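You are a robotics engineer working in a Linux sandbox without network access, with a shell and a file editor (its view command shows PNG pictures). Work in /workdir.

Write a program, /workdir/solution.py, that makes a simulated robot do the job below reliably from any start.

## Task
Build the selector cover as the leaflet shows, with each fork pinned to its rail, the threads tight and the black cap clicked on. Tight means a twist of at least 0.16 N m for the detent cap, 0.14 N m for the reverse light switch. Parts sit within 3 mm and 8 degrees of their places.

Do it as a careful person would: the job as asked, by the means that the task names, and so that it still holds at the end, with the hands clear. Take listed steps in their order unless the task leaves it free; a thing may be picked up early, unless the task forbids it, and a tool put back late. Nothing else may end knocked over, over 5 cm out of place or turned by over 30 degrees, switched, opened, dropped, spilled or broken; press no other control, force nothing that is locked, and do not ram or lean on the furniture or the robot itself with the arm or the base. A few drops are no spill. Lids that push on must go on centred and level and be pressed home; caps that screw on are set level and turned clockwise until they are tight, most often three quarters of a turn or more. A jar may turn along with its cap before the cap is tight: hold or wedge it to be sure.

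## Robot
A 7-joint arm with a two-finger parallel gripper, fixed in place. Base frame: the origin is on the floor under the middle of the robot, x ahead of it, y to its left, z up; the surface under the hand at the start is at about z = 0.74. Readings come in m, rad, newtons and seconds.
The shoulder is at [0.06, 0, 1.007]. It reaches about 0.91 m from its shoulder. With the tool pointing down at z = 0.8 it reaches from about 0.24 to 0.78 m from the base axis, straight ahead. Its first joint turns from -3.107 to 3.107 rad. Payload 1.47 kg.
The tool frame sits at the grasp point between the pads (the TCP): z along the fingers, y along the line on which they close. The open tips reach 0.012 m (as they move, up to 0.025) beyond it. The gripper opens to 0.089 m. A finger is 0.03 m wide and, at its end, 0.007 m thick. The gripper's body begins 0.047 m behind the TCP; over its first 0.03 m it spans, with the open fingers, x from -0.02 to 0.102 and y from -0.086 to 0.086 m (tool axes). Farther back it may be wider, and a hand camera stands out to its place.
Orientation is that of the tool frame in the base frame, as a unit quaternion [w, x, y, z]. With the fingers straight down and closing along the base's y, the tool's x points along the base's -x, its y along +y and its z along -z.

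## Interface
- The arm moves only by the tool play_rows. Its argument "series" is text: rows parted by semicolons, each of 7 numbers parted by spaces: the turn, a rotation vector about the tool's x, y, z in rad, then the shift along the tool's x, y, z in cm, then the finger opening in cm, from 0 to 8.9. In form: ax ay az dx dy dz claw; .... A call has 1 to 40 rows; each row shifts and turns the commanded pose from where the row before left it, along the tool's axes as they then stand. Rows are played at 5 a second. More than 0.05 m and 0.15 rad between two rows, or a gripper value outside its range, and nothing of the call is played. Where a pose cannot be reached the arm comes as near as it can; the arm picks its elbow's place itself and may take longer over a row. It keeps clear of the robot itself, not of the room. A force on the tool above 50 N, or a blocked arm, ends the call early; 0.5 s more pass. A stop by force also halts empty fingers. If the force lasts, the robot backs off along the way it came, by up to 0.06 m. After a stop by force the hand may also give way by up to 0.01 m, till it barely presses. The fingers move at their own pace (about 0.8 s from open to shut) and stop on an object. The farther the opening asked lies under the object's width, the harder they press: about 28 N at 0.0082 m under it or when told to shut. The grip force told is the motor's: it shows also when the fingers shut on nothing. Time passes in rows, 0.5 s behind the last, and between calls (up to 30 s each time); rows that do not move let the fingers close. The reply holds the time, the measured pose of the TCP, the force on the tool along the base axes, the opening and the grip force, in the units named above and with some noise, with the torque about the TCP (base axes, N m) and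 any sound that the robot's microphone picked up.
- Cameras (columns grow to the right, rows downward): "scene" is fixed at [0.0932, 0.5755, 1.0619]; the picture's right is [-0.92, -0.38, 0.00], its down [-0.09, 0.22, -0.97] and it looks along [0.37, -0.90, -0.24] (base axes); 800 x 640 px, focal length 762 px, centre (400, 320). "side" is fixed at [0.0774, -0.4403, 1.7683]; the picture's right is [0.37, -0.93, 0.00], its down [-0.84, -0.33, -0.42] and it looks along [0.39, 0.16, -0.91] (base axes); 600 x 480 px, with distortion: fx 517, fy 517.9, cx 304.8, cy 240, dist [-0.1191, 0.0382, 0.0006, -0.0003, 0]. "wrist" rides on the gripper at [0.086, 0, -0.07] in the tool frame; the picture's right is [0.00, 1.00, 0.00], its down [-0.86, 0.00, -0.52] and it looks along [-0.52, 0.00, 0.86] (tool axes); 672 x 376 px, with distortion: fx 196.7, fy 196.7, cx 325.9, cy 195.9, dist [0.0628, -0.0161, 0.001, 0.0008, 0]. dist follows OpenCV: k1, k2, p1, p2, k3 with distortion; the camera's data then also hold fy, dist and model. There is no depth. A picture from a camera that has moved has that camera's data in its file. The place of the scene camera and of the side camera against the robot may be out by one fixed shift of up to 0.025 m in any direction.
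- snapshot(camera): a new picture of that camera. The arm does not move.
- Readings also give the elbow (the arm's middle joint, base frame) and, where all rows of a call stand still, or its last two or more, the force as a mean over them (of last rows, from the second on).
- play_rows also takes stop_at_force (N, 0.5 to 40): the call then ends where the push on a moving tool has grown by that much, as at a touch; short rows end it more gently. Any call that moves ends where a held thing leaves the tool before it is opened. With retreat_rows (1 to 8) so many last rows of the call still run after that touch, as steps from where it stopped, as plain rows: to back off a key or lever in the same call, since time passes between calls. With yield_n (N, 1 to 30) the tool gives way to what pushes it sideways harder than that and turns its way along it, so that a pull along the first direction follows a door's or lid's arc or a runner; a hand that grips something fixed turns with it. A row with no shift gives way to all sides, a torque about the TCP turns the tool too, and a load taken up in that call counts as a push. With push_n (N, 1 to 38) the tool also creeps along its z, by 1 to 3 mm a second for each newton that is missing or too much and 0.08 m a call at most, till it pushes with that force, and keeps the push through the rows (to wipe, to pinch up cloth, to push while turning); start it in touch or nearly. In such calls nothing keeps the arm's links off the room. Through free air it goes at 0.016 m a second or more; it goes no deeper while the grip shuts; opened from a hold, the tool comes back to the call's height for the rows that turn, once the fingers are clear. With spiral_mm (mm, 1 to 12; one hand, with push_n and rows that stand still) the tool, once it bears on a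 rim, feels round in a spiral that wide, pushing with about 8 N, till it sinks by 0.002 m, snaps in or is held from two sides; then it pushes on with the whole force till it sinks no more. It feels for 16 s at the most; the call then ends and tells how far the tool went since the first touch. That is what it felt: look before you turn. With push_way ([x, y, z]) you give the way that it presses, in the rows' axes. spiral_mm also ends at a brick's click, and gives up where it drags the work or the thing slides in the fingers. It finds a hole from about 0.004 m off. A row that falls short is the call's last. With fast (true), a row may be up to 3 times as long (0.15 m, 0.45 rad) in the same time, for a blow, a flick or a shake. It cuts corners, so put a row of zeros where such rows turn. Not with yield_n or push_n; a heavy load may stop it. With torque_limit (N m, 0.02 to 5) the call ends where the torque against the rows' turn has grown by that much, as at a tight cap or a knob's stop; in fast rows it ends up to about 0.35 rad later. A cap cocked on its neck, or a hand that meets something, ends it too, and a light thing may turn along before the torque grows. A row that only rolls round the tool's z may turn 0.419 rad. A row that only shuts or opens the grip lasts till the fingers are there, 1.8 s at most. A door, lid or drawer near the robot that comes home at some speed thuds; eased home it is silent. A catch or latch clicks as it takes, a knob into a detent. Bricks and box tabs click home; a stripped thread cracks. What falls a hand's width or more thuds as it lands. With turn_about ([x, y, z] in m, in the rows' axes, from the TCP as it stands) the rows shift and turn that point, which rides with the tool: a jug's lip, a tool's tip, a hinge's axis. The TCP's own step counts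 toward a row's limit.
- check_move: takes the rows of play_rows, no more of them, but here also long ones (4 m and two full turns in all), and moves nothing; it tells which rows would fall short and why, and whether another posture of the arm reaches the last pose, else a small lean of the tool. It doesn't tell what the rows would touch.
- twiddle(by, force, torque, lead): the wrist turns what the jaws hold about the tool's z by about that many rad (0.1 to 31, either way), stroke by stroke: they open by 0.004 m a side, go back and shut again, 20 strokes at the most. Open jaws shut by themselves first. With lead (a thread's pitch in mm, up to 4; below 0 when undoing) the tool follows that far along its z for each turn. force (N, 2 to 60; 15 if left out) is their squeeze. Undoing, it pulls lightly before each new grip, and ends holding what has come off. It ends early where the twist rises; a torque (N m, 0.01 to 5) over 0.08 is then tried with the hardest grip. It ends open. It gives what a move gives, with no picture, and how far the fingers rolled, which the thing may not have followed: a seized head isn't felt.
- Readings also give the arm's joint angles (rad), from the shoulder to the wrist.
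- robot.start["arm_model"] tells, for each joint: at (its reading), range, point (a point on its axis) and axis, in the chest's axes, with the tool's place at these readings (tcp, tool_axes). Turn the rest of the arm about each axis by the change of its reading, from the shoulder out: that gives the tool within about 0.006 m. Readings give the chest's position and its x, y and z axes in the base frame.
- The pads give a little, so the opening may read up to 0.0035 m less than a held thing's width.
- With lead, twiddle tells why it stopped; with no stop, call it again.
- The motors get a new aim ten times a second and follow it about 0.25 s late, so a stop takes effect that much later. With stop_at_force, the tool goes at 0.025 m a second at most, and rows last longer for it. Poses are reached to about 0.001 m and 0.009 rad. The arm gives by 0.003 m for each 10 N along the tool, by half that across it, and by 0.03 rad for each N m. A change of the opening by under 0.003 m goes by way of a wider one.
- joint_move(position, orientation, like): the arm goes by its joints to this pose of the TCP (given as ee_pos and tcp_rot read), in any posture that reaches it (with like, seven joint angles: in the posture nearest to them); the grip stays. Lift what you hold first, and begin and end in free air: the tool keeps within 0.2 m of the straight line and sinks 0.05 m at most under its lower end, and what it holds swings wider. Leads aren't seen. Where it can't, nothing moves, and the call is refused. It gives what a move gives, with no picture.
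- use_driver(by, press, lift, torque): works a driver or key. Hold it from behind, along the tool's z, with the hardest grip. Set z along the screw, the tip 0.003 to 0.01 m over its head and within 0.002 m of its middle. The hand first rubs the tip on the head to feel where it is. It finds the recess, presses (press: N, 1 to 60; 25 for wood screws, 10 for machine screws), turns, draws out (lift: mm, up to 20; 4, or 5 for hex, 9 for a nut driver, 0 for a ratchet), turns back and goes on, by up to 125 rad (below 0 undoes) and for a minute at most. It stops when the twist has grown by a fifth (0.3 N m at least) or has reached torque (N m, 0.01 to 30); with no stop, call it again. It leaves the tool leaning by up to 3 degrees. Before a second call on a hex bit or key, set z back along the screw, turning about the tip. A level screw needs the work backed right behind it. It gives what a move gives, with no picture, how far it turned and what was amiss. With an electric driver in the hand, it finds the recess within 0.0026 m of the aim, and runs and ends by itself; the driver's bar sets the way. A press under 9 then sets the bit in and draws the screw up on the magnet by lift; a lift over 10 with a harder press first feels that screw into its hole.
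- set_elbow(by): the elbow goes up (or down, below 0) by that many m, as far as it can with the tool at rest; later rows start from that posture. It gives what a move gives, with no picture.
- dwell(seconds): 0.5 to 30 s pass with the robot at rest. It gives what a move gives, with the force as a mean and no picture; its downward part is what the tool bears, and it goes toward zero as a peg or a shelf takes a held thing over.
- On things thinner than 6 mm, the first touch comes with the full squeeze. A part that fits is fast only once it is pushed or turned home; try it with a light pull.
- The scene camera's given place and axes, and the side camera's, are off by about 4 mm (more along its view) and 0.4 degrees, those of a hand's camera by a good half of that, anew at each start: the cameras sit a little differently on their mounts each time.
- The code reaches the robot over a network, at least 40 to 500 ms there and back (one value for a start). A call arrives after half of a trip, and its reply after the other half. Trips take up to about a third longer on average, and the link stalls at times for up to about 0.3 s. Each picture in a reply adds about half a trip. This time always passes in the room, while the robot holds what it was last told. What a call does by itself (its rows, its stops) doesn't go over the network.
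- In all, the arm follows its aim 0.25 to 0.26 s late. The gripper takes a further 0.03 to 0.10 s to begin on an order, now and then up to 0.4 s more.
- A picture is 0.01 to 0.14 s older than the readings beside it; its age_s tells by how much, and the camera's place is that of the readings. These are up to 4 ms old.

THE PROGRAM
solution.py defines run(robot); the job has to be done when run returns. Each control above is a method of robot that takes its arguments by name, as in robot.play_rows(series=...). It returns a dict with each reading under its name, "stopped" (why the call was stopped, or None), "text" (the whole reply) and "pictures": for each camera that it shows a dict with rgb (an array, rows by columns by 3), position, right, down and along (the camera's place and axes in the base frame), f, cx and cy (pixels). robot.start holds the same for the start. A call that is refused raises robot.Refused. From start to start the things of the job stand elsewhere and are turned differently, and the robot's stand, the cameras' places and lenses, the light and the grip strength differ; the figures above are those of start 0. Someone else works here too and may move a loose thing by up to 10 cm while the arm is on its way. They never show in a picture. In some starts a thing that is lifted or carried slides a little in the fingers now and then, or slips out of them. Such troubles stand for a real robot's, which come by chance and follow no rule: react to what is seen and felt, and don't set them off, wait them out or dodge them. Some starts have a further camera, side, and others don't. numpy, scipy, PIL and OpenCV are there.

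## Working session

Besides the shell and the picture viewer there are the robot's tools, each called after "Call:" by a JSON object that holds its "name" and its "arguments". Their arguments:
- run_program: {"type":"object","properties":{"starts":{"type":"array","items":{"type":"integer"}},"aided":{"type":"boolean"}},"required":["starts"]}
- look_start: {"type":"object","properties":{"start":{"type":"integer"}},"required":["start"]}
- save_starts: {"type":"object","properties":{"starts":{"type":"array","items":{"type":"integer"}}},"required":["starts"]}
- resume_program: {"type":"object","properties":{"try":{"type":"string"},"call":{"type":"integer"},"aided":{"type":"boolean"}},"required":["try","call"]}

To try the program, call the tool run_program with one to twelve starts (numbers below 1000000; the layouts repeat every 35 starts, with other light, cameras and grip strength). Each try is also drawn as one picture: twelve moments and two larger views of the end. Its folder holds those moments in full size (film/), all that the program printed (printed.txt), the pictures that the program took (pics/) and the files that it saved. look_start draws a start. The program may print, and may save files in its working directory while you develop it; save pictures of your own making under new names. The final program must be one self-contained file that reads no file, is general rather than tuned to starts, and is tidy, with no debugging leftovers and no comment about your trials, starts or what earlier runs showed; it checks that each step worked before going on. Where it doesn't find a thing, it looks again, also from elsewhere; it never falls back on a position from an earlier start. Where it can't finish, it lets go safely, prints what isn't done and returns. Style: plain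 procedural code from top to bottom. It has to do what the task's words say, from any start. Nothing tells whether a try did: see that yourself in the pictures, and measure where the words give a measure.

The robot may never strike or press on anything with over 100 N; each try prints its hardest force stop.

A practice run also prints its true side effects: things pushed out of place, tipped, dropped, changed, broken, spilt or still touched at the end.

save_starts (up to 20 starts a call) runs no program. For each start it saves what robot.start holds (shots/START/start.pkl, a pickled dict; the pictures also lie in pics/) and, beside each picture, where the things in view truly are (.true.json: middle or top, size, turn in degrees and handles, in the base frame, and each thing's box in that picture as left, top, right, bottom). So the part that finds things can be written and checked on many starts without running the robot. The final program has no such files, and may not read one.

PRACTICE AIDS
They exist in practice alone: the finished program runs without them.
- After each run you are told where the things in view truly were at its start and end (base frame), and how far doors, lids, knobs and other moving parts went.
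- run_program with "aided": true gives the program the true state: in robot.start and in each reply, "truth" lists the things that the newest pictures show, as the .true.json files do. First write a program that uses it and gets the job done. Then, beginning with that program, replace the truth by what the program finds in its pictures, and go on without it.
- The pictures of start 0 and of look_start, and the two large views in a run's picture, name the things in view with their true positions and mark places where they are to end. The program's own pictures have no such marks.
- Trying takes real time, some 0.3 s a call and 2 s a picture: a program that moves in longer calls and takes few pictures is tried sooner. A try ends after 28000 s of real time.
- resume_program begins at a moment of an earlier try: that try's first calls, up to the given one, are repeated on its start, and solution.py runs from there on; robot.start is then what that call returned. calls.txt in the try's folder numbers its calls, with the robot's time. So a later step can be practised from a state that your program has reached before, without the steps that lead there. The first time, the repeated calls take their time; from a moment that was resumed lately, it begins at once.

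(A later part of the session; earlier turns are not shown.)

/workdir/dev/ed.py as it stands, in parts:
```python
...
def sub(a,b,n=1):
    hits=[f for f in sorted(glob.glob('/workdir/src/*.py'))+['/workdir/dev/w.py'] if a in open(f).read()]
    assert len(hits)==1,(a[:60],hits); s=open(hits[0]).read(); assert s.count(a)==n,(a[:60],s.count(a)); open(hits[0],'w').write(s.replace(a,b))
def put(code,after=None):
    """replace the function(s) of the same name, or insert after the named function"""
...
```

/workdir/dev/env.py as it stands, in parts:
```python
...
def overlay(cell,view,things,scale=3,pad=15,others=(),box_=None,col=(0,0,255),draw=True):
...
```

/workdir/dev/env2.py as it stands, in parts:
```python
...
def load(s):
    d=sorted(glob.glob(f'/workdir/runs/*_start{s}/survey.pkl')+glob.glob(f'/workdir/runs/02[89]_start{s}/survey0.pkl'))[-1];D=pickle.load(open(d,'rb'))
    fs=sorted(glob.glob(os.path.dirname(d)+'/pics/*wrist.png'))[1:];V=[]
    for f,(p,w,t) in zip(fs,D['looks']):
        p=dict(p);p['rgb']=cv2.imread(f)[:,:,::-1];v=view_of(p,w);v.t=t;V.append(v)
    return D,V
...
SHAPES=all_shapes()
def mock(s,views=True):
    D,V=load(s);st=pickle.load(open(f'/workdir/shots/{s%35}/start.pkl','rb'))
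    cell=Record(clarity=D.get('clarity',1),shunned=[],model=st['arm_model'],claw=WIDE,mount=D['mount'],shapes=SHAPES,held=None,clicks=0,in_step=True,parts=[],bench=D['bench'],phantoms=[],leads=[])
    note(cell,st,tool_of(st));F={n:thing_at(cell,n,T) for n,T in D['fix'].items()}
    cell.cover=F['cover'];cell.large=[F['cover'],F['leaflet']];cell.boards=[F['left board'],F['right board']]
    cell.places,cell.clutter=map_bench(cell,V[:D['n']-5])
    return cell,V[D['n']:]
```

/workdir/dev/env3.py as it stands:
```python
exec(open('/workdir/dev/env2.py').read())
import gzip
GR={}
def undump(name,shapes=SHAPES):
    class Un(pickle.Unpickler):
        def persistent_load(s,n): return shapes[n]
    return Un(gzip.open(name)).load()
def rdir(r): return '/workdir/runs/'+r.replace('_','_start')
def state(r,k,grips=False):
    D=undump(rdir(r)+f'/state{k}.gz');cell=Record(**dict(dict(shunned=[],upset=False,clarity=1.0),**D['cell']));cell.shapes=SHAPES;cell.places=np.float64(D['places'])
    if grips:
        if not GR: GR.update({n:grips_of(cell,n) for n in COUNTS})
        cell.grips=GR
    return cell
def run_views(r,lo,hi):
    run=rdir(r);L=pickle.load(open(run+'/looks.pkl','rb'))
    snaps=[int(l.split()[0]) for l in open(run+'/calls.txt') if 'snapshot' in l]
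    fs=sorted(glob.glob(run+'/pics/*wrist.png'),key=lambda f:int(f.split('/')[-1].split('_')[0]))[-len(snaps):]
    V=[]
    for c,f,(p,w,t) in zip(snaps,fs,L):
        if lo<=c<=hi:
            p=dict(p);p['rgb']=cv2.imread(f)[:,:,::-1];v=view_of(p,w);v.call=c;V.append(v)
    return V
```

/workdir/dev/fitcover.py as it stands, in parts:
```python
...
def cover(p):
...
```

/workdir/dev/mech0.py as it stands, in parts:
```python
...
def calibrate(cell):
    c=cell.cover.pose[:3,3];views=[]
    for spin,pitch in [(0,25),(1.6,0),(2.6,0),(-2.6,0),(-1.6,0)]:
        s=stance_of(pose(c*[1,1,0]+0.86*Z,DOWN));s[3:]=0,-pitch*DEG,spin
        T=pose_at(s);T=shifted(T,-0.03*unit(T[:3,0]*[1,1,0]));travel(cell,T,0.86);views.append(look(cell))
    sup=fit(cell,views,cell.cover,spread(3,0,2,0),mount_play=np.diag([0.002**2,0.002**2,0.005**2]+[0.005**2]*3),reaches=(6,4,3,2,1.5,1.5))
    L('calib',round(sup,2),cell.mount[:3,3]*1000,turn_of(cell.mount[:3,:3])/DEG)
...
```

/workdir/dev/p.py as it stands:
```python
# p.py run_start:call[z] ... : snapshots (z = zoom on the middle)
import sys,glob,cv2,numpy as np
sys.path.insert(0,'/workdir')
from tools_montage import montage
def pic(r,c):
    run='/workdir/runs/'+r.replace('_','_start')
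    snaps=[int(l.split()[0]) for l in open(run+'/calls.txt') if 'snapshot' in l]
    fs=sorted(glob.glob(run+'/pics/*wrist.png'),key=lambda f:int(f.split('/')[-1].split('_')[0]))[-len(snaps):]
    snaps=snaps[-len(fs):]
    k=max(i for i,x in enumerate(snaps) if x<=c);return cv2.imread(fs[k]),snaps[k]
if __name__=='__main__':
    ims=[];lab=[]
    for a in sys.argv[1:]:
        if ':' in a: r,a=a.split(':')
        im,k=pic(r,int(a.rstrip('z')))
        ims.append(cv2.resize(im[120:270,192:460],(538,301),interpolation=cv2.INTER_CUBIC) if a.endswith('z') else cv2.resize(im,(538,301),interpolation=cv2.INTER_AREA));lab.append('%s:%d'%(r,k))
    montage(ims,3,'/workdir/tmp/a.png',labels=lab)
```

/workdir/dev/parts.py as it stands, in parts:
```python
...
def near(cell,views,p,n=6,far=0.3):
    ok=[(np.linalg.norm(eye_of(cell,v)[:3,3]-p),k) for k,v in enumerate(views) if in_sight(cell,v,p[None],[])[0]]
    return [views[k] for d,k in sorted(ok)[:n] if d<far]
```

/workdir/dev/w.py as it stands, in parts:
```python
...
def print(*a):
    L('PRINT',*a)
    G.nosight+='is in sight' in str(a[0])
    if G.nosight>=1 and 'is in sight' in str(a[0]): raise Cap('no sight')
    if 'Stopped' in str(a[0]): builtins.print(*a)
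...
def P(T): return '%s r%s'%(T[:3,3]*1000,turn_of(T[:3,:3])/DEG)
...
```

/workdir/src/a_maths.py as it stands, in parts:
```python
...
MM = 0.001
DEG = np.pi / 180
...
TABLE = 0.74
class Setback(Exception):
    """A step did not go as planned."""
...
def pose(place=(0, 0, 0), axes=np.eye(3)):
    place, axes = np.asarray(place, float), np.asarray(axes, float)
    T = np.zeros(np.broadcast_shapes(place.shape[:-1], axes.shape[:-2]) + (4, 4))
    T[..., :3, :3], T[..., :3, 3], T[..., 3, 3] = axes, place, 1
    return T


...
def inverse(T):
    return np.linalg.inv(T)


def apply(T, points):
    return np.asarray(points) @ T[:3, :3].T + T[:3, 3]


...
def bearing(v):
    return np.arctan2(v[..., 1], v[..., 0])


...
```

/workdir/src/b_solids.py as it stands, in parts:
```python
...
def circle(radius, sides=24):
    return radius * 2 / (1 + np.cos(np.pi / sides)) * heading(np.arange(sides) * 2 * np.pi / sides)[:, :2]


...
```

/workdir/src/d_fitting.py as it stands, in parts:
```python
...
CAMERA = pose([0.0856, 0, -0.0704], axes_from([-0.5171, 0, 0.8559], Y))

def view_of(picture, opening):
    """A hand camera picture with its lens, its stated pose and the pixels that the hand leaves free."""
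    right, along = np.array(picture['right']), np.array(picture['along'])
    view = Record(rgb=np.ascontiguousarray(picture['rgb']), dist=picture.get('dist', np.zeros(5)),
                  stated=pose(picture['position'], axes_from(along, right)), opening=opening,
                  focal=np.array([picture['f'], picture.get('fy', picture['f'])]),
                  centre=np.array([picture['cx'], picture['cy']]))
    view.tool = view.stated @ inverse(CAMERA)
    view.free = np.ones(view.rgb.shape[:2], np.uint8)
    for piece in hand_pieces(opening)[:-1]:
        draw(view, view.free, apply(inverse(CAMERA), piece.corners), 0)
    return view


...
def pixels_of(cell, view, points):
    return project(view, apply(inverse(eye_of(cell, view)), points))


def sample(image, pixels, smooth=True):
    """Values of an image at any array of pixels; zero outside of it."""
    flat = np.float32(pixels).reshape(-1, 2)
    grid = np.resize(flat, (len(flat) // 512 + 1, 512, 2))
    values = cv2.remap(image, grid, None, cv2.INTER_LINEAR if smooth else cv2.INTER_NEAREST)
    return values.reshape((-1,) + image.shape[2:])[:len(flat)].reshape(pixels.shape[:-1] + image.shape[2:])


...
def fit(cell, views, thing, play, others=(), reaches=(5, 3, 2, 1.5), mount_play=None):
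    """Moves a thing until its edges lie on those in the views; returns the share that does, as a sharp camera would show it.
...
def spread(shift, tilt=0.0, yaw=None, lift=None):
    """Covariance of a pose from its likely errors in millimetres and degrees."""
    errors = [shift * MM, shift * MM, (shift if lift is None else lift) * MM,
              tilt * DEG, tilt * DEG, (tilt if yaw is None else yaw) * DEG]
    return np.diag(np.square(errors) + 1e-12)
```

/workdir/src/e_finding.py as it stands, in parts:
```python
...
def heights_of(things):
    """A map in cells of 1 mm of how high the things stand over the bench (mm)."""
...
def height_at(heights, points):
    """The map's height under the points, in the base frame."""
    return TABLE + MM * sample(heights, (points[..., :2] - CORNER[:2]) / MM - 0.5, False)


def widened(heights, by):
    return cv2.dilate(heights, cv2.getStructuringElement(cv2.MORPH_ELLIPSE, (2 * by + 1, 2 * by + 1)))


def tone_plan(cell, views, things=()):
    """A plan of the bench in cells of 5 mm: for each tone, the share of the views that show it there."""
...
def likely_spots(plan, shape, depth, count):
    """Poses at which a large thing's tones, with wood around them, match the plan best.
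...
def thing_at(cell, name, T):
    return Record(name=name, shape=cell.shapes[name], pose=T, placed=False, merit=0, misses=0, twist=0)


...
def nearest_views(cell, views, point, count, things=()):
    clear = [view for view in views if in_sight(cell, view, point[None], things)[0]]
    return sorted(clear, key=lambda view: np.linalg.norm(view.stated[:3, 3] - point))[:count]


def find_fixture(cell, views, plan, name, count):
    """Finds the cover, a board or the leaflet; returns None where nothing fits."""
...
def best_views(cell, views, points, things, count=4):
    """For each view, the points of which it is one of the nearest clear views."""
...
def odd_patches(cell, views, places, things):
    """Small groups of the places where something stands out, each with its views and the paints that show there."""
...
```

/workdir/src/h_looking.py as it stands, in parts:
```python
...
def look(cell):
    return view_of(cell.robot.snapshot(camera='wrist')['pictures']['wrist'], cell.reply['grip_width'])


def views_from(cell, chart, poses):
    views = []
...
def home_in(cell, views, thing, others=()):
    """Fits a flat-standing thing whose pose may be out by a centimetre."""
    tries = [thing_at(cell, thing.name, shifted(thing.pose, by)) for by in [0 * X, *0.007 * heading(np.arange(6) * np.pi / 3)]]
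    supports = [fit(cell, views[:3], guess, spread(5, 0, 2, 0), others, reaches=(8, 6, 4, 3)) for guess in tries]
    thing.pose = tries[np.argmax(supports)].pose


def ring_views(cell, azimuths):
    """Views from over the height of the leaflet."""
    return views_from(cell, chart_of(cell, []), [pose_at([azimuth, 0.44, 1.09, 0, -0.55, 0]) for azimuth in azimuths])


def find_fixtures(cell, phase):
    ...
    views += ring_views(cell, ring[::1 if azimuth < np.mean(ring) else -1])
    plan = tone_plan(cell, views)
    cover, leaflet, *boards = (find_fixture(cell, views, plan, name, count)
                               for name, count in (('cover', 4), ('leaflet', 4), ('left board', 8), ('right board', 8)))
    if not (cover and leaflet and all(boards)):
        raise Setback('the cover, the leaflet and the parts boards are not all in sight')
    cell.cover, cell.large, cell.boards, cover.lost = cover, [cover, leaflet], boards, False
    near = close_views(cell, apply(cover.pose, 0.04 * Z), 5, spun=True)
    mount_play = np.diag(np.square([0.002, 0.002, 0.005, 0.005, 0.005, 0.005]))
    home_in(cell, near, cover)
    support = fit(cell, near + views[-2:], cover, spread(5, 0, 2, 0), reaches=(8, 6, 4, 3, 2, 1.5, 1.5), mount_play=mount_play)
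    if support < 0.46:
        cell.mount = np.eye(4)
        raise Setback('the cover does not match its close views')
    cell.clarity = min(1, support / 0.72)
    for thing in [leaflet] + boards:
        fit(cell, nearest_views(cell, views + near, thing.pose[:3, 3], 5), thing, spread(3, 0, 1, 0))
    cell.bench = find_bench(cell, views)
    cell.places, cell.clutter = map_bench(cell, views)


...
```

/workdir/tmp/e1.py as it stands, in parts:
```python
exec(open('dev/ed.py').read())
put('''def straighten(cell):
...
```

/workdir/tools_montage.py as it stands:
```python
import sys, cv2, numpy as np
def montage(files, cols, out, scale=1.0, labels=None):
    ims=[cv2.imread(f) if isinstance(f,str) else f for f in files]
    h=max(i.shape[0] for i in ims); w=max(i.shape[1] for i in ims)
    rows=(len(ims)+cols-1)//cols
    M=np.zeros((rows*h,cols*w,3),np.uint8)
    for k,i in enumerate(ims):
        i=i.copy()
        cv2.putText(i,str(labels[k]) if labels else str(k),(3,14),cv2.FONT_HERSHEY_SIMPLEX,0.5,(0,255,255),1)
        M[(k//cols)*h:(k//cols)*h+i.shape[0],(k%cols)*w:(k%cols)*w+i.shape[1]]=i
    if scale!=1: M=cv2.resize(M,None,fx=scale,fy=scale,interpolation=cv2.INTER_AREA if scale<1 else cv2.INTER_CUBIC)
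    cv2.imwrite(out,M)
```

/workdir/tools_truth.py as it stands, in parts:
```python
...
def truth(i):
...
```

Call:
{"name": "run_program", "arguments": {"starts": [28,29,30,31,32,33,34]}}

```text
start 28: the program ran to its end; ended at 189 s after 90 calls; force stops 0; side effects: none; picture: runs/029_start28/film.png
truly, at the start (base frame, m): selector cover middle [0.689, 0.216, 0.771], turned -130.0 degrees; big shift fork middle [0.531, 0.437, 0.771], turned 114.0 degrees; selector rail middle [0.279, 0.236, 0.748], turned -130.0 degrees; fork pin middle [0.493, 0.209, 0.757], turned -104.0 degrees; detent plunger middle [0.269, 0.454, 0.759], turned 124.0 degrees; detent spring middle [0.415, 0.504, 0.758], turned -112.0 degrees; small shift fork middle [0.625, -0.056, 0.773], turned 133.0 degrees; selector rail middle [0.824, 0.05, 0.758], turned 75.0 degrees; fork pin middle [0.634, 0.045, 0.757], turned -179.0 degrees; detent plunger middle [0.536, 0.058, 0.759], turned 104.0 degrees; detent spring middle [0.692, -0.059, 0.758], turned 149.0 degrees; interlock plunger middle [0.47, 0.264, 0.75], turned -65.0 degrees; detent cap middle [0.383, 0.143, 0.759], turned 117.0 degrees; detent cap middle [0.877, -0.165, 0.759], turned 146.0 degrees; reverse light switch middle [0.557, -0.041, 0.76], turned -150.0 degrees; breather cap middle [0.569, 0.122, 0.747], turned 36.0 degrees
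truly, at the end (base frame, m): selector cover middle [0.689, 0.216, 0.771], turned -130.0 degrees; big shift fork middle [0.531, 0.437, 0.771], turned 114.0 degrees; selector rail middle [0.279, 0.236, 0.748], turned -130.0 degrees; fork pin middle [0.493, 0.209, 0.757], turned -104.0 degrees; detent plunger middle [0.269, 0.454, 0.759], turned 124.0 degrees; detent spring middle [0.415, 0.504, 0.758], turned -112.0 degrees; small shift fork middle [0.625, -0.056, 0.773], turned 133.0 degrees; selector rail middle [0.824, 0.05, 0.758], turned 75.0 degrees; fork pin middle [0.634, 0.045, 0.757], turned -179.0 degrees; detent plunger middle [0.536, 0.058, 0.759], turned 104.0 degrees; detent spring middle [0.692, -0.059, 0.758], turned 149.0 degrees; interlock plunger middle [0.47, 0.264, 0.75], turned -65.0 degrees; detent cap middle [0.383, 0.143, 0.759], turned 117.0 degrees; detent cap middle [0.877, -0.165, 0.759], turned 146.0 degrees; reverse light switch middle [0.557, -0.041, 0.76], turned -150.0 degrees; breather cap middle [0.569, 0.122, 0.747], turned 36.0 degrees
Stopped: dev stop. Not done: big fork, small fork, rail, rail, pin, pin, interlock, plunger, plunger, spring, spring, cap, cap, switch, breather.

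start 29: the program ran to its end; ended at 164 s after 87 calls; force stops 0; side effects: none; picture: runs/029_start29/film.png
truly, at the start (base frame, m): selector cover middle [0.526, 0.349, 0.771], turned -44.0 degrees; big shift fork middle [0.419, 0.174, 0.771], turned 19.0 degrees; selector rail middle [0.128, 0.53, 0.755], turned 8.0 degrees; fork pin middle [0.253, 0.326, 0.756], turned -166.0 degrees; detent plunger middle [0.34, 0.567, 0.759], turned -165.0 degrees; detent spring middle [0.302, 0.318, 0.745], turned -136.0 degrees; small shift fork middle [0.575, -0.019, 0.768], turned -143.0 degrees; selector rail middle [0.731, 0.031, 0.763], turned -45.0 degrees; fork pin middle [0.752, 0.177, 0.757], turned 27.0 degrees; detent plunger middle [0.624, 0.008, 0.769], turned 102.0 degrees; detent spring middle [0.723, 0.07, 0.758], turned 59.0 degrees; interlock plunger middle [0.494, 0.203, 0.747], turned 98.0 degrees; detent cap middle [0.371, 0.473, 0.769], turned -160.0 degrees; detent cap middle [0.737, 0.239, 0.754], turned -56.0 degrees; reverse light switch middle [0.658, 0.124, 0.77], turned 165.0 degrees; breather cap middle [0.413, 0.272, 0.747], turned 111.0 degrees
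truly, at the end (base frame, m): selector cover middle [0.526, 0.349, 0.771], turned -44.0 degrees; big shift fork middle [0.419, 0.174, 0.771], turned 19.0 degrees; selector rail middle [0.128, 0.53, 0.755], turned 8.0 degrees; fork pin middle [0.253, 0.326, 0.756], turned -166.0 degrees; detent plunger middle [0.34, 0.567, 0.759], turned -165.0 degrees; detent spring middle [0.302, 0.318, 0.745], turned -136.0 degrees; small shift fork middle [0.575, -0.019, 0.768], turned -143.0 degrees; selector rail middle [0.731, 0.031, 0.763], turned -45.0 degrees; fork pin middle [0.752, 0.177, 0.757], turned 27.0 degrees; detent plunger middle [0.624, 0.008, 0.769], turned 102.0 degrees; detent spring middle [0.723, 0.07, 0.758], turned 59.0 degrees; interlock plunger middle [0.494, 0.203, 0.747], turned 98.0 degrees; detent cap middle [0.371, 0.473, 0.769], turned -160.0 degrees; detent cap middle [0.737, 0.239, 0.754], turned -56.0 degrees; reverse light switch middle [0.658, 0.124, 0.77], turned 165.0 degrees; breather cap middle [0.413, 0.272, 0.747], turned 111.0 degrees
Stopped: dev stop. Not done: big fork, small fork, rail, rail, pin, pin, interlock, plunger, plunger, spring, spring, cap, cap, switch, breather.

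start 30: the program ran to its end; ended at 158 s after 85 calls; force stops 0; side effects: none; picture: runs/029_start30/film.png
truly, at the start (base frame, m): selector cover middle [0.557, 0.184, 0.771], turned -131.0 degrees; big shift fork middle [0.348, 0.494, 0.781], turned -101.0 degrees; selector rail middle [0.511, 0.364, 0.748], turned -47.0 degrees; fork pin middle [0.37, 0.249, 0.757], turned 166.0 degrees; detent plunger middle [0.42, 0.508, 0.759], turned 109.0 degrees; detent spring middle [0.347, 0.21, 0.748], turned 141.0 degrees; small shift fork middle [0.7, -0.033, 0.778], turned -63.0 degrees; selector rail middle [0.765, -0.123, 0.755], turned -25.0 degrees; fork pin middle [0.682, 0.272, 0.757], turned -153.0 degrees; detent plunger middle [0.449, 0.047, 0.759], turned -51.0 degrees; detent spring middle [0.658, 0.024, 0.758], turned -105.0 degrees; interlock plunger middle [0.159, 0.467, 0.747], turned 137.0 degrees; detent cap middle [0.252, 0.419, 0.769], turned -82.0 degrees; detent cap middle [0.84, 0.038, 0.759], turned 105.0 degrees; reverse light switch middle [0.795, 0.105, 0.76], turned 141.0 degrees; breather cap middle [0.496, 0.019, 0.748], turned -83.0 degrees
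truly, at the end (base frame, m): selector cover middle [0.557, 0.184, 0.771], turned -131.0 degrees; big shift fork middle [0.348, 0.494, 0.781], turned -101.0 degrees; selector rail middle [0.511, 0.364, 0.748], turned -47.0 degrees; fork pin middle [0.37, 0.249, 0.757], turned 166.0 degrees; detent plunger middle [0.42, 0.508, 0.759], turned 109.0 degrees; detent spring middle [0.347, 0.21, 0.748], turned 141.0 degrees; small shift fork middle [0.7, -0.033, 0.778], turned -63.0 degrees; selector rail middle [0.765, -0.123, 0.755], turned -25.0 degrees; fork pin middle [0.682, 0.272, 0.757], turned -153.0 degrees; detent plunger middle [0.449, 0.047, 0.759], turned -51.0 degrees; detent spring middle [0.658, 0.024, 0.758], turned -105.0 degrees; interlock plunger middle [0.159, 0.467, 0.747], turned 137.0 degrees; detent cap middle [0.252, 0.419, 0.769], turned -82.0 degrees; detent cap middle [0.84, 0.038, 0.759], turned 105.0 degrees; reverse light switch middle [0.795, 0.105, 0.76], turned 141.0 degrees; breather cap middle [0.496, 0.019, 0.748], turned -83.0 degrees
Stopped: dev stop. Not done: big fork, small fork, rail, rail, pin, pin, interlock, plunger, plunger, spring, spring, cap, cap, switch, breather.

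start 31: the program ran to its end; ended at 158 s after 93 calls; force stops 0; side effects: none; picture: runs/029_start31/film.png
truly, at the start (base frame, m): selector cover middle [0.571, 0.314, 0.771], turned -53.0 degrees; big shift fork middle [0.411, 0.393, 0.781], turned -44.0 degrees; selector rail middle [0.325, 0.56, 0.757], turned -17.0 degrees; fork pin middle [0.182, 0.548, 0.757], turned 101.0 degrees; detent plunger middle [0.489, 0.511, 0.759], turned 79.0 degrees; detent spring middle [0.385, 0.163, 0.748], turned 70.0 degrees; small shift fork middle [0.66, -0.102, 0.768], turned 0.0 degrees; selector rail middle [0.754, 0.205, 0.754], turned 4.0 degrees; fork pin middle [0.706, -0.029, 0.756], turned 118.0 degrees; detent plunger middle [0.554, 0.144, 0.759], turned -31.0 degrees; detent spring middle [0.522, 0.122, 0.748], turned 137.0 degrees; interlock plunger middle [0.366, 0.48, 0.757], turned 0.0 degrees; detent cap middle [0.42, 0.243, 0.759], turned -87.0 degrees; detent cap middle [0.485, 0.147, 0.759], turned 164.0 degrees; reverse light switch middle [0.824, 0.079, 0.77], turned -10.0 degrees; breather cap middle [0.79, -0.063, 0.747], turned -127.0 degrees
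truly, at the end (base frame, m): selector cover middle [0.571, 0.314, 0.771], turned -53.0 degrees; big shift fork middle [0.411, 0.393, 0.781], turned -44.0 degrees; selector rail middle [0.325, 0.56, 0.757], turned -17.0 degrees; fork pin middle [0.182, 0.548, 0.757], turned 101.0 degrees; detent plunger middle [0.489, 0.511, 0.759], turned 79.0 degrees; detent spring middle [0.385, 0.163, 0.748], turned 70.0 degrees; small shift fork middle [0.66, -0.102, 0.768], turned 0.0 degrees; selector rail middle [0.807, 0.225, 0.748], turned -178.0 degrees; fork pin middle [0.706, -0.029, 0.756], turned 118.0 degrees; detent plunger middle [0.554, 0.144, 0.759], turned -31.0 degrees; detent spring middle [0.522, 0.122, 0.748], turned 137.0 degrees; interlock plunger middle [0.366, 0.48, 0.757], turned 0.0 degrees; detent cap middle [0.42, 0.243, 0.759], turned -87.0 degrees; detent cap middle [0.485, 0.147, 0.759], turned 164.0 degrees; reverse light switch middle [0.824, 0.079, 0.77], turned -10.0 degrees; breather cap middle [0.79, -0.063, 0.747], turned -127.0 degrees
Stopped: dev stop. Not done: big fork, small fork, rail, rail, pin, pin, interlock, plunger, plunger, spring, spring, cap, cap, switch, breather.

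start 32: the program ran to its end; ended at 143 s after 77 calls; force stops 0; side effects: none; picture: runs/029_start32/film.png
truly, at the start (base frame, m): selector cover middle [0.607, 0.352, 0.771], turned -45.0 degrees; big shift fork middle [0.442, 0.509, 0.781], turned -152.0 degrees; selector rail middle [0.179, 0.579, 0.748], turned 103.0 degrees; fork pin middle [0.296, 0.505, 0.756], turned 12.0 degrees; detent plunger middle [0.422, 0.245, 0.759], turned -12.0 degrees; detent spring middle [0.506, 0.504, 0.748], turned 38.0 degrees; small shift fork middle [0.54, 0.255, 0.768], turned -81.0 degrees; selector rail middle [0.725, -0.055, 0.756], turned 92.0 degrees; fork pin middle [0.853, 0.154, 0.757], turned 115.0 degrees; detent plunger middle [0.82, -0.035, 0.759], turned 134.0 degrees; detent spring middle [0.817, 0.248, 0.748], turned -74.0 degrees; interlock plunger middle [0.475, 0.407, 0.747], turned 44.0 degrees; detent cap middle [0.392, 0.303, 0.759], turned -96.0 degrees; detent cap middle [0.784, 0.054, 0.769], turned -22.0 degrees; reverse light switch middle [0.726, 0.202, 0.77], turned 7.0 degrees; breather cap middle [0.523, 0.121, 0.747], turned 114.0 degrees
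truly, at the end (base frame, m): selector cover middle [0.607, 0.352, 0.771], turned -45.0 degrees; big shift fork middle [0.442, 0.509, 0.781], turned -152.0 degrees; selector rail middle [0.179, 0.579, 0.748], turned 103.0 degrees; fork pin middle [0.296, 0.505, 0.756], turned 12.0 degrees; detent plunger middle [0.422, 0.245, 0.759], turned -12.0 degrees; detent spring middle [0.506, 0.504, 0.748], turned 38.0 degrees; small shift fork middle [0.54, 0.255, 0.768], turned -81.0 degrees; selector rail middle [0.725, -0.055, 0.756], turned 92.0 degrees; fork pin middle [0.853, 0.154, 0.757], turned 115.0 degrees; detent plunger middle [0.82, -0.035, 0.759], turned 134.0 degrees; detent spring middle [0.817, 0.248, 0.748], turned -74.0 degrees; interlock plunger middle [0.475, 0.407, 0.747], turned 44.0 degrees; detent cap middle [0.392, 0.303, 0.759], turned -96.0 degrees; detent cap middle [0.784, 0.054, 0.769], turned -22.0 degrees; reverse light switch middle [0.726, 0.202, 0.77], turned 7.0 degrees; breather cap middle [0.523, 0.121, 0.747], turned 114.0 degrees
Stopped: dev stop. Not done: big fork, small fork, rail, rail, pin, pin, interlock, plunger, plunger, spring, spring, cap, cap, switch, breather.

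start 33: the program ran to its end; ended at 178 s after 94 calls; force stops 0; side effects: none; picture: runs/029_start33/film.png
truly, at the start (base frame, m): selector cover middle [0.535, 0.345, 0.771], turned 121.0 degrees; big shift fork middle [0.433, 0.195, 0.771], turned -84.0 degrees; selector rail middle [0.13, 0.545, 0.754], turned 41.0 degrees; fork pin middle [0.312, 0.493, 0.756], turned 67.0 degrees; detent plunger middle [0.161, 0.337, 0.759], turned -93.0 degrees; detent spring middle [0.105, 0.376, 0.748], turned -71.0 degrees; small shift fork middle [0.415, 0.075, 0.768], turned 15.0 degrees; selector rail middle [0.631, -0.116, 0.748], turned 99.0 degrees; fork pin middle [0.549, 0.02, 0.756], turned -140.0 degrees; detent plunger middle [0.479, 0.137, 0.759], turned -51.0 degrees; detent spring middle [0.686, 0.259, 0.748], turned 50.0 degrees; interlock plunger middle [0.243, 0.496, 0.757], turned -60.0 degrees; detent cap middle [0.322, 0.565, 0.759], turned 24.0 degrees; detent cap middle [0.492, 0.066, 0.769], turned -40.0 degrees; reverse light switch middle [0.4, 0.138, 0.76], turned -153.0 degrees; breather cap middle [0.686, 0.184, 0.747], turned 9.0 degrees
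truly, at the end (base frame, m): selector cover middle [0.535, 0.345, 0.771], turned 121.0 degrees; big shift fork middle [0.373, 0.268, 0.771], turned -51.0 degrees; selector rail middle [0.13, 0.545, 0.754], turned 41.0 degrees; fork pin middle [0.312, 0.493, 0.756], turned 67.0 degrees; detent plunger middle [0.161, 0.337, 0.759], turned -93.0 degrees; detent spring middle [0.105, 0.376, 0.748], turned -71.0 degrees; small shift fork middle [0.415, 0.075, 0.768], turned 15.0 degrees; selector rail middle [0.631, -0.116, 0.748], turned 99.0 degrees; fork pin middle [0.549, 0.02, 0.756], turned -140.0 degrees; detent plunger middle [0.479, 0.137, 0.759], turned -51.0 degrees; detent spring middle [0.686, 0.259, 0.748], turned 50.0 degrees; interlock plunger middle [0.243, 0.496, 0.757], turned -60.0 degrees; detent cap middle [0.322, 0.565, 0.759], turned 24.0 degrees; detent cap middle [0.492, 0.066, 0.769], turned -40.0 degrees; reverse light switch middle [0.4, 0.138, 0.76], turned -153.0 degrees; breather cap middle [0.686, 0.184, 0.747], turned 9.0 degrees
Stopped: dev stop. Not done: big fork, small fork, rail, rail, pin, pin, interlock, plunger, plunger, spring, spring, cap, cap, switch, breather.

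start 34: the program ran to its end; ended at 154 s after 94 calls; force stops 0; side effects: none; picture: runs/029_start34/film.png
truly, at the start (base frame, m): selector cover middle [0.528, -0.18, 0.771], turned -90.0 degrees; big shift fork middle [0.343, 0.11, 0.781], turned 145.0 degrees; selector rail middle [0.499, 0.134, 0.762], turned 166.0 degrees; fork pin middle [0.333, -0.232, 0.757], turned 102.0 degrees; detent plunger middle [0.628, -0.118, 0.759], turned -67.0 degrees; detent spring middle [0.308, 0.047, 0.745], turned 92.0 degrees; small shift fork middle [0.403, -0.313, 0.768], turned -175.0 degrees; selector rail middle [0.492, -0.526, 0.757], turned -89.0 degrees; fork pin middle [0.372, -0.269, 0.757], turned -116.0 degrees; detent plunger middle [0.5, -0.319, 0.759], turned 49.0 degrees; detent spring middle [0.502, -0.348, 0.758], turned 165.0 degrees; interlock plunger middle [0.358, 0.232, 0.747], turned 42.0 degrees; detent cap middle [0.602, 0.12, 0.759], turned -96.0 degrees; detent cap middle [0.38, -0.622, 0.754], turned 176.0 degrees; reverse light switch middle [0.275, -0.163, 0.76], turned 23.0 degrees; breather cap middle [0.42, -0.199, 0.747], turned 43.0 degrees
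truly, at the end (base frame, m): selector cover middle [0.528, -0.18, 0.771], turned -90.0 degrees; big shift fork middle [0.343, 0.11, 0.781], turned 145.0 degrees; selector rail middle [0.499, 0.134, 0.762], turned 166.0 degrees; fork pin middle [0.333, -0.232, 0.757], turned 102.0 degrees; detent plunger middle [0.628, -0.118, 0.759], turned -67.0 degrees; detent spring middle [0.308, 0.047, 0.745], turned 92.0 degrees; small shift fork middle [0.403, -0.313, 0.768], turned -175.0 degrees; selector rail middle [0.492, -0.526, 0.757], turned -89.0 degrees; fork pin middle [0.372, -0.269, 0.757], turned -116.0 degrees; detent plunger middle [0.5, -0.319, 0.759], turned 49.0 degrees; detent spring middle [0.502, -0.348, 0.758], turned 165.0 degrees; interlock plunger middle [0.358, 0.232, 0.747], turned 42.0 degrees; detent cap middle [0.602, 0.12, 0.759], turned -96.0 degrees; detent cap middle [0.38, -0.622, 0.754], turned 176.0 degrees; reverse light switch middle [0.275, -0.163, 0.76], turned 23.0 degrees; breather cap middle [0.42, -0.199, 0.747], turned 43.0 degrees
Stopped: dev stop. Not done: big fork, small fork, rail, rail, pin, pin, interlock, plunger, plunger, spring, spring, cap, cap, switch, breather.
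```

```bash
cd /workdir; for s in 24 25; do cat runs/028_start$s/log.txt | cut -c1-150; done; grep -h "survey ->\|Looking\|STOP\|NOROUTE" runs/02[89]_*/log.txt | grep -v Looking | cut -c1-150; grep -c Looking runs/02[89]_*/log.txt | tr '\n' ' '; python dev/p.py 028_24:2 6 10 14 028_25:2 6 10 14 18
```

```text
0 0 2  find_fixtures 0
34 63 17  PRINT Looking again: the cover does not match its close views
34 63 17  find_fixtures 0.2700
67 130 33  PRINT Looking again: the cover does not match its close views
67 130 33  find_fixtures -0.2700
95 187 44  PRINT Looking again: the cover does not match its close views
95 187 44  PRINT Stopped: the cover and the things around it could not be found. Not done: big fork, small fork, rail, rail, pin, pin, interlock, plun
96 190 44  END mem 175.804
0 0 2  find_fixtures 0
33 67 18  PRINT Looking again: the cover does not match its close views
33 67 18  find_fixtures 0.2700
61 130 32  PRINT Looking again: the cover does not match its close views
61 130 32  find_fixtures -0.2700
93 194 46  PRINT Looking again: the cover does not match its close views
93 194 46  PRINT Stopped: the cover and the things around it could not be found. Not done: big fork, small fork, rail, rail, pin, pin, interlock, plun
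94 197 46  END mem 182.108
12 27 5   STOP out of reach F [0.1, 0.6, -0.2] left 15.7
85 136 50  survey -> missing ['cap'] leads 117 mem 298
94 133 64  survey -> missing [] leads 105 mem 319
104 155 95  survey -> missing ['small fork'] leads 135 mem 310
93 151 72  survey -> missing ['rail'] leads 116 mem 295
4 12 4   STOP out of reach F [-0.1, 0.6, -0.5] left 62.3
42 91 19   STOP out of reach F [1.2, 0.4, -0.1] left 33.2
49 100 19   STOP out of reach F [-0.8, -0.4, -0.7] left 98.4
108 183 48  survey -> missing [] leads 88 mem 288
89 157 75  survey -> missing ['small fork'] leads 89 mem 274
86 132 87  survey -> missing ['cap'] leads 106 mem 293
84 127 70  survey -> missing [] leads 104 mem 265
92 127 73  survey -> missing ['rail'] leads 120 mem 292
76 112 47  survey -> missing [] leads 101 mem 269
93 146 70  survey -> missing [] leads 111 mem 299
93 122 75  survey -> missing [] leads 96 mem 286
runs/028_start21/log.txt:0 runs/028_start22/log.txt:0 runs/028_start23/log.txt:0 runs/028_start24/log.txt:3 runs/028_start25/log.txt:3 runs/028_start26/log.txt:0 runs/028_start27/log.txt:0 runs/029_start28/log.txt:0 runs/029_start29/log.txt:0 runs/029_start30/log.txt:0 runs/029_start31/log.txt:0 runs/029_start32/log.txt:0 runs/029_start33/log.txt:0 runs/029_start34/log.txt:0 Traceback (most recent call last):
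  File "/workdir/dev/p.py", line 15, in <module>
    im,k=pic(r,int(a.rstrip('z')))
         ~~~^^^^^^^^^^^^^^^^^^^^^^
  File "/workdir/dev/p.py", line 10, in pic
    k=max(i for i,x in enumerate(snaps) if x<=c);return cv2.imread(fs[k]),snaps[k]
ValueError: max() iterable argument is empty
```

View /workdir/tmp/a.png

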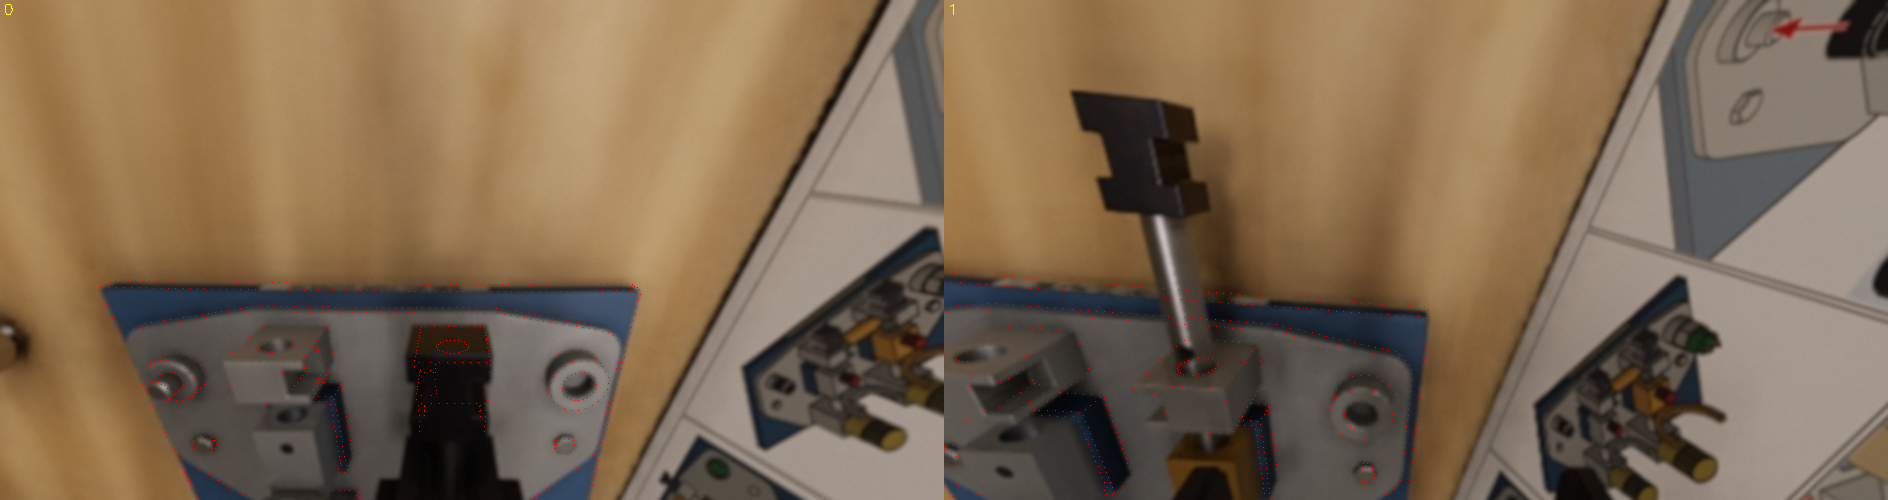

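```bash
cd /workdir; cat > tmp/c5.py <<'E'
exec(open('/workdir/dev/env3.py').read())
ims=[]
for r,hi in(('028_24',34),('028_25',33)):
    V=run_views(r,0,hi);cell=Record(shapes=SHAPES,mount=np.eye(4),clarity=1);far,near=V[:-5],V[-5:]
    plan=tone_plan(cell,far);t=[t for t in truth(int(r[-2:])) if 'cover' in t['name']][0];print(r,len(V),t['centre'],t['yaw'])
    for m,T in likely_spots(plan,SHAPES['cover'],1,4):
        th=thing_at(cell,'cover',T);s=fit(cell,nearest_views(cell,far,T[:3,3],4),th,spread(10,0,3,0),reaches=(8,6,4,3,2,1.5));print(' ',round(m,2),round(s,2),th.pose[:3,3],bearing(th.pose[:3,0])/DEG)
    c=find_fixture(cell,far,plan,'cover',4);home_in(cell,near,c);print(c.pose[:3,3],bearing(c.pose[:3,0])/DEG)
    mp=np.diag(np.square([0.002,0.002,0.005,0.005,0.005,0.005]))
    s=fit(cell,near+far[-2:],c,spread(5,0,2,0),reaches=(8,6,4,3,2,1.5,1.5),mount_play=mp);print(s,cell.mount[:3,3],c.pose[:3,3],bearing(c.pose[:3,0])/DEG)
    ims+=[overlay(cell,v,[c],1,box_=(0,0,672,376)) for v in (near[0],near[3])]
montage(ims,2,'tmp/a.png')
E
python tmp/c5.py
```

```text
028_24 11 [0.424, -0.219, 0.771] -1.0
  0.84 0.66 [ 0.4308 -0.2172  0.74  ] -0.7200285136001946
  0.72 0.44 [ 0.4309 -0.2166  0.74  ] 179.12259247344687
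  0.64 0.32 [ 0.4332 -0.2162  0.74  ] -11.561299627856345
  0.6 0.26 [ 0.4247 -0.2173  0.74  ] 15.221995195684451
[ 0.429 -0.223  0.74 ] -0.47823834237612817
0.29774644819105933 [ 0.0005  0.001  -0.001 ] [ 0.4285 -0.2224  0.74  ] -0.7740689970150805
028_25 10 [0.591, 0.347, 0.771] -136.0
  0.79 0.64 [0.5869 0.348  0.74  ] -135.54354531401887
  0.71 0.41 [0.5868 0.3486 0.74  ] 44.659056138401894
  0.62 0.32 [0.5902 0.3449 0.74  ] -150.45516250027185
  0.59 0.32 [0.5968 0.3505 0.74  ] -116.9861793535872
[0.5879 0.3439 0.74  ] -135.42718553048178
0.44623711268208605 [ 0.0018 -0.0011 -0.0017] [0.5891 0.346  0.74  ] -135.7318497621386
```

View /workdir/tmp/a.png

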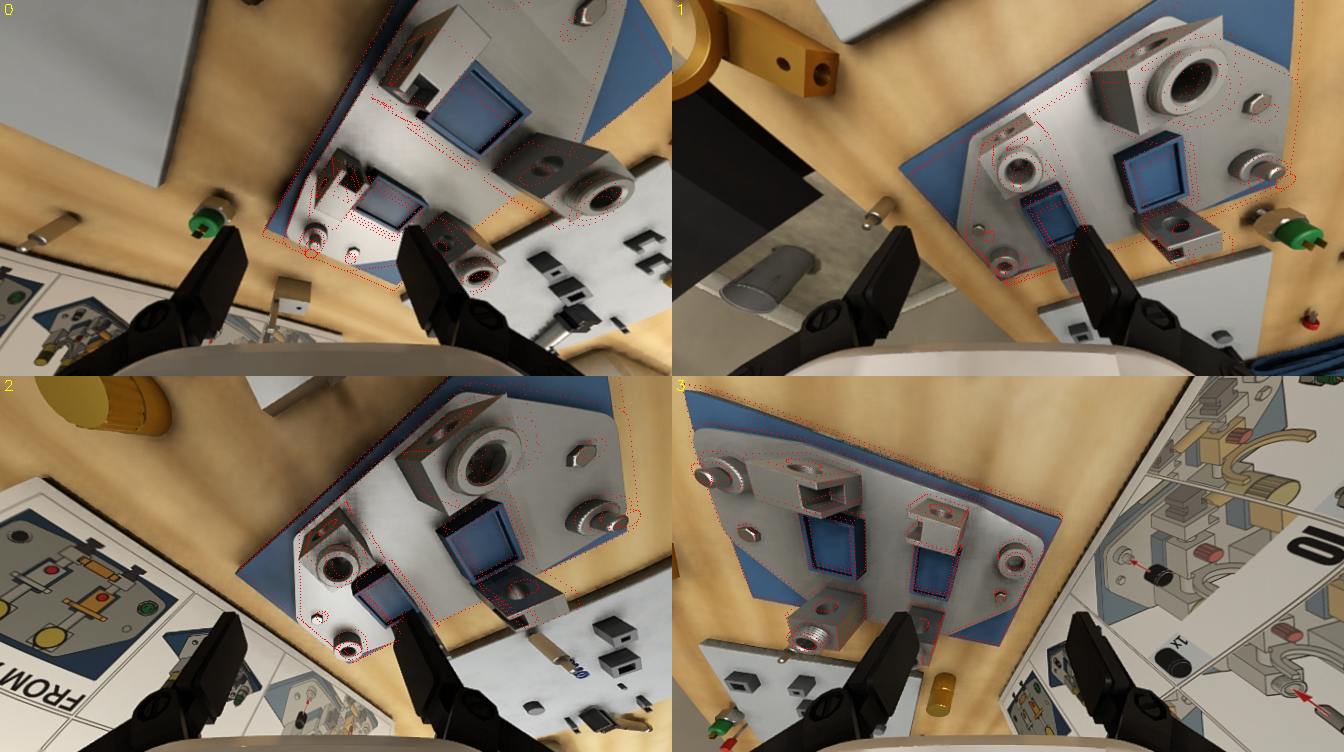

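```bash
cd /workdir; cat > tmp/e2.py <<'E'
exec(open('dev/ed.py').read())
put('''def calibrate(cell, views):
    """Sets the cover's pose and the camera's seat on the hand right together, and notes how sharp the camera is."""
    tries, mount_play = [], np.diag(np.square([0.002, 0.002, 0.005, 0.005, 0.005, 0.005]))
    for depth in (0, -6, 6, -12, 12):
        cover, cell.mount = thing_at(cell, 'cover', cell.cover.pose), pose(depth * MM * Z)
        for reaches in ((16, 12, 8, 6), (6, 4, 3, 2, 1.5, 1.5)):
            support = fit(cell, views, cover, spread(5, 0, 2, 0), reaches=reaches, mount_play=mount_play)
        tries.append((support, cover.pose, cell.mount))
    support, cell.cover.pose, cell.mount = max(tries, key=lambda tried: tried[0])
    if support < 0.52:
        cell.mount = np.eye(4)
        raise Setback('the cover does not match its close views')
    cell.clarity = min(1, support / 0.72)
''',after='ring_views')
s=open('src/h_looking.py').read()
a=s.index("    mount_play = np.diag(np.square([0.002, 0.002, 0.005, 0.005, 0.005, 0.005]))\n    home_in");b=s.index("    for thing in [leaflet] + boards:")
open('src/h_looking.py','w').write(s[:a]+"    calibrate(cell, near + views[-2:])\n"+s[b:])
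E
python tmp/e2.py; cat > tmp/c5.py <<'E'
exec(open('/workdir/dev/env3.py').read())
_f=fit;S=[]
def fit(*a,**k):
    r=_f(*a,**k)
    if 'mount_play' in k and len(k['reaches'])>4: S.append(round(float(r),2))
    return r
for r,hi in(('028_24',34),('028_25',33),('028_24',67),('027_11',0),('027_15',0),('025_0',0),('025_23',0),('027_16',0)):
    hi=hi or int([l for l in open(rdir(r)+'/log.txt') if 'find_fixtures ->' in l][0].split()[0])
    V=run_views(r,35 if hi==67 else 0,hi);cell=Record(shapes=SHAPES,mount=np.eye(4),clarity=1);far,near=V[:-5],V[-5:]
    cell.cover=find_fixture(cell,far,tone_plan(cell,far),'cover',4);S.clear();t=time.time()
    calibrate(cell,near+far[-2:]);print(r,S,cell.mount[:3,3]*1000,cell.cover.pose[:3,3],'%.1f s'%(time.time()-t))
E
python tmp/c5.py
```

```text
028_24 [0.7, 0.7, 0.69, 0.3, 0.23] [2.392  3.4543 0.284 ] [ 0.4242 -0.2189  0.74  ] 3.0 s
028_25 [0.72, 0.72, 0.37, 0.72, 0.32] [ 3.9193 -2.752  -2.1413] [0.5912 0.3474 0.74  ] 4.0 s
028_24 [0.7, 0.7, 0.7, 0.31, 0.24] [2.3543 3.4181 0.1606] [ 0.4241 -0.2188  0.74  ] 2.9 s
027_11 [0.6, 0.6, 0.6, 0.6, 0.6] [ 0.8815 -0.6533  1.2119] [ 0.5316 -0.275   0.74  ] 3.8 s
027_15 [0.61, 0.61, 0.61, 0.61, 0.38] [-1.2895 -0.5078 -1.3824] [0.2799 0.5281 0.74  ] 3.8 s
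025_0 [0.72, 0.72, 0.72, 0.72, 0.31] [-0.3557 -1.3745 -5.6774] [ 0.5239 -0.3353  0.74  ] 3.8 s
025_23 [0.64, 0.64, 0.64, 0.64, 0.35] [ 0.2584  1.095  -4.0083] [0.4498 0.0082 0.74  ] 2.7 s
027_16 [0.62, 0.62, 0.62, 0.62, 0.62] [ 0.978  -0.449  -0.4714] [0.5047 0.3096 0.74  ] 3.1 s
```

```bash
cd /workdir; cat > tmp/e3.py <<'E'
exec(open('dev/ed.py').read())
sub('''    for depth in (0, -6, 6, -12, 12):
        cover, cell.mount = thing_at(cell, 'cover', cell.cover.pose), pose(depth * MM * Z)''','''    for offset in (0 * X, *np.diag([5, 5, 8]), *np.diag([-5, -5, -8])):
        cover, cell.mount = thing_at(cell, 'cover', cell.cover.pose), pose(offset * MM)''')
sub("def view_of(picture, opening):","def view_of(picture, opening, mount=np.eye(4)):")
sub("apply(inverse(CAMERA), piece.corners), 0)","apply(inverse(CAMERA @ mount), piece.corners), 0)")
sub("cell.reply['grip_width'])\n\n\ndef views_from","cell.reply['grip_width'], cell.mount)\n\n\ndef views_from")
E
python tmp/e3.py; sed -i "s/v=view_of(p,w);v.t=t/v=view_of(p,w,D['mount']);v.t=t/" dev/env2.py; sed -i "s/def run_views(r,lo,hi):/def run_views(r,lo,hi,mount=np.eye(4)):/; s/v=view_of(p,w);v.call/v=view_of(p,w,mount);v.call/" dev/env3.py
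(python dev/t5.py 21 22 23 26 27 28 29 30 31 32 33 34 0 1 2 3 > tmp/o1.txt &  python dev/t5.py 4 5 6 7 8 9 10 11 12 13 14 15 16 17 18 19 20 > tmp/o2.txt; wait); cat tmp/o1.txt tmp/o2.txt
```

```text
Still running in the background as job /tmp/bash_jobs.1000/0f6988518a7b (pid 8715).
```

```bash
cd /workdir; cat /tmp/bash_jobs.1000/0f6988518a7b/stdout /tmp/bash_jobs.1000/0f6988518a7b/stderr
```

```text
21 24 t 30.0 left 117 
    cap tilt 0/0 d 312 m 0.65 | true m 0.27
22 27 t 41.0 left 104 
23 30 t 47.8 left 133 
    small fork tilt 0/0 d 1000 m 0.00 | true m 0.51
26 27 t 43.7 left 104 
27 26 t 27.2 left 90 
28 23 t 51.4 left 82 
    small fork tilt 19/0 d 1000 m 0.00 | true m 0.18
29 25 t 61.0 left 102 
    cap tilt 91/0 d 435 m 0.66 | true m 0.21
30 22 t 43.8 left 105 
31 25 t 42.3 left 113 
    rail tilt 90/1 d 557 m 0.69 | true m 0.02
32 21 t 24.2 left 99 
    rail tilt 0/82 d 1 m 0.52 | true m 0.63
33 27 t 34.2 left 111 
    big fork tilt 0/0 d 95 m 0.76 | true m 0.01
34 26 t 36.5 left 93 
0 24 t 24.4 left 88 
1 25 t 22.7 left 95 
2 21 t 22.1 left 108 
3 23 t 27.2 left 86 
4 21 t 28.0 left 114 
5 22 t 30.4 left 142 
6 27 t 44.1 left 128 
7 28 t 27.9 left 117 
8 29 t 28.0 left 97 
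    rail tilt 1/83 d 1 m 0.56 | true m 0.66
9 25 t 53.2 left 96 
    rail tilt 6/93 d 1 m 0.49 | true m 0.55
    interlock tilt 0/80 d 4 m 0.38 | true m 0.53
10 26 t 36.5 left 96 
    spring tilt 0/14 d 709 m 0.57 | true m 0.31
11 24 t 49.3 left 94 
    breather tilt 0/10 d 2 m 0.52 | true m 0.51
12 21 t 52.1 left 130 
13 25 t 44.9 left 96 
    big fork tilt 64/0 d 1000 m 0.00 | true m 0.17
    small fork tilt 0/0 d 1000 m 0.00 | true m 0.22
14 25 t 46.6 left 109 
    spring tilt 0/1 d 256 m 0.57 | true m 0.46
15 25 t 57.6 left 95 
    breather tilt 35/16 d 5 m 0.42 | true m 0.37
16 29 t 44.1 left 114 
    cap tilt 91/0 d 348 m 0.50 | true m 0.19
    switch tilt 0/0 d 1000 m 0.00 | true m 0.20
17 25 t 48.1 left 111 
18 26 t 21.8 left 91 
19 24 t 27.8 left 103 
    rail tilt 6/5 d 654 m 0.72 | true m 0.43
20 26 t 38.4 left 139 
    rail tilt 6/178 d 730 m 0.57 | true m 0.54
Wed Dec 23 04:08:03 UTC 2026
```

View /workdir/tmp/m21.png

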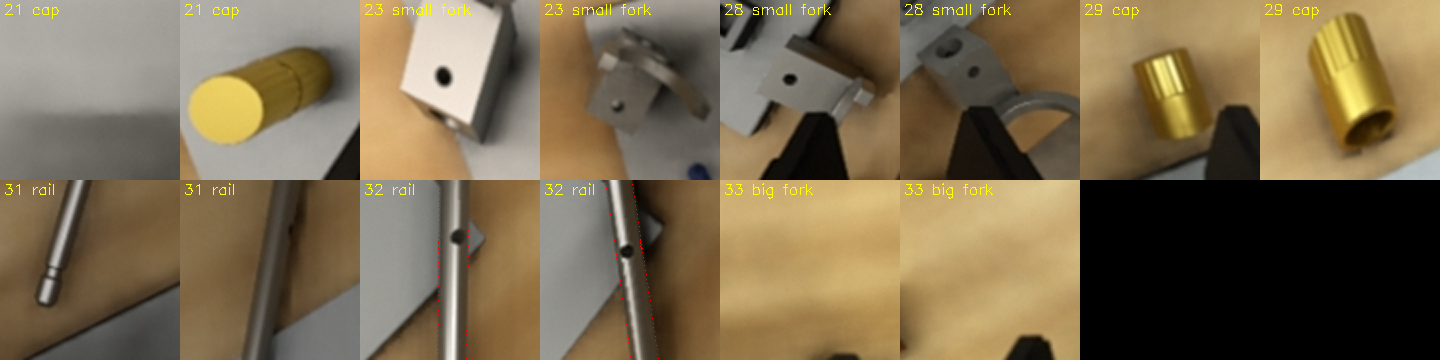

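```bash
cd /workdir; cat > tmp/l1.py <<'E'
exec(open('/workdir/dev/env2.py').read())
ims=[]
for s in map(int,sys.argv[1:]):
    cell,V=mock(s);found=[thing_at(cell,n,T) for n,T,m in pickle.load(open(f'/workdir/tmp/found/{s}.pkl','rb'))]
    t=time.time();pl=cell.places
    patches=odd_patches(cell,V,pl[height_at(widened(heights_of(cell.large),2),pl)<=pl[:,2]],cell.large);print(time.time()-t,len(patches))
    a,d=np.meshgrid(np.arange(-0.62,0.62,0.0015),np.arange(0.55,-0.05,-0.0015));P=apply(cell.bench,np.stack([a,d,0*a+0.005],-1)).reshape(-1,3)
    ch=best_views(cell,V,P,[],1);im=np.zeros((len(P),3),np.uint8)
    for v,i in zip(V,ch): im[i]=sample(v.rgb,pixels_of(cell,v,P[i]))[:,::-1]
    im=im.reshape(a.shape+(3,)).copy();taken=widened(heights_of(found),6)
    for p in patches:
        q=apply(inverse(cell.bench),p.places);c=(0,255,0) if np.mean(height_at(taken,p.places)>TABLE)>=0.8 else (255,0,255)
        for x,y,_ in q: cv2.circle(im,(int((x+0.62)/0.0015),int((0.55-y)/0.0015)),0,c,-1)
    ims.append(im)
montage(ims,2,'/workdir/tmp/a.png')
E
python tmp/l1.py 23 28 29 13
```

```text
6.5784592628479 189
3.9365453720092773 134
3.7550079822540283 153
4.768805742263794 147
```

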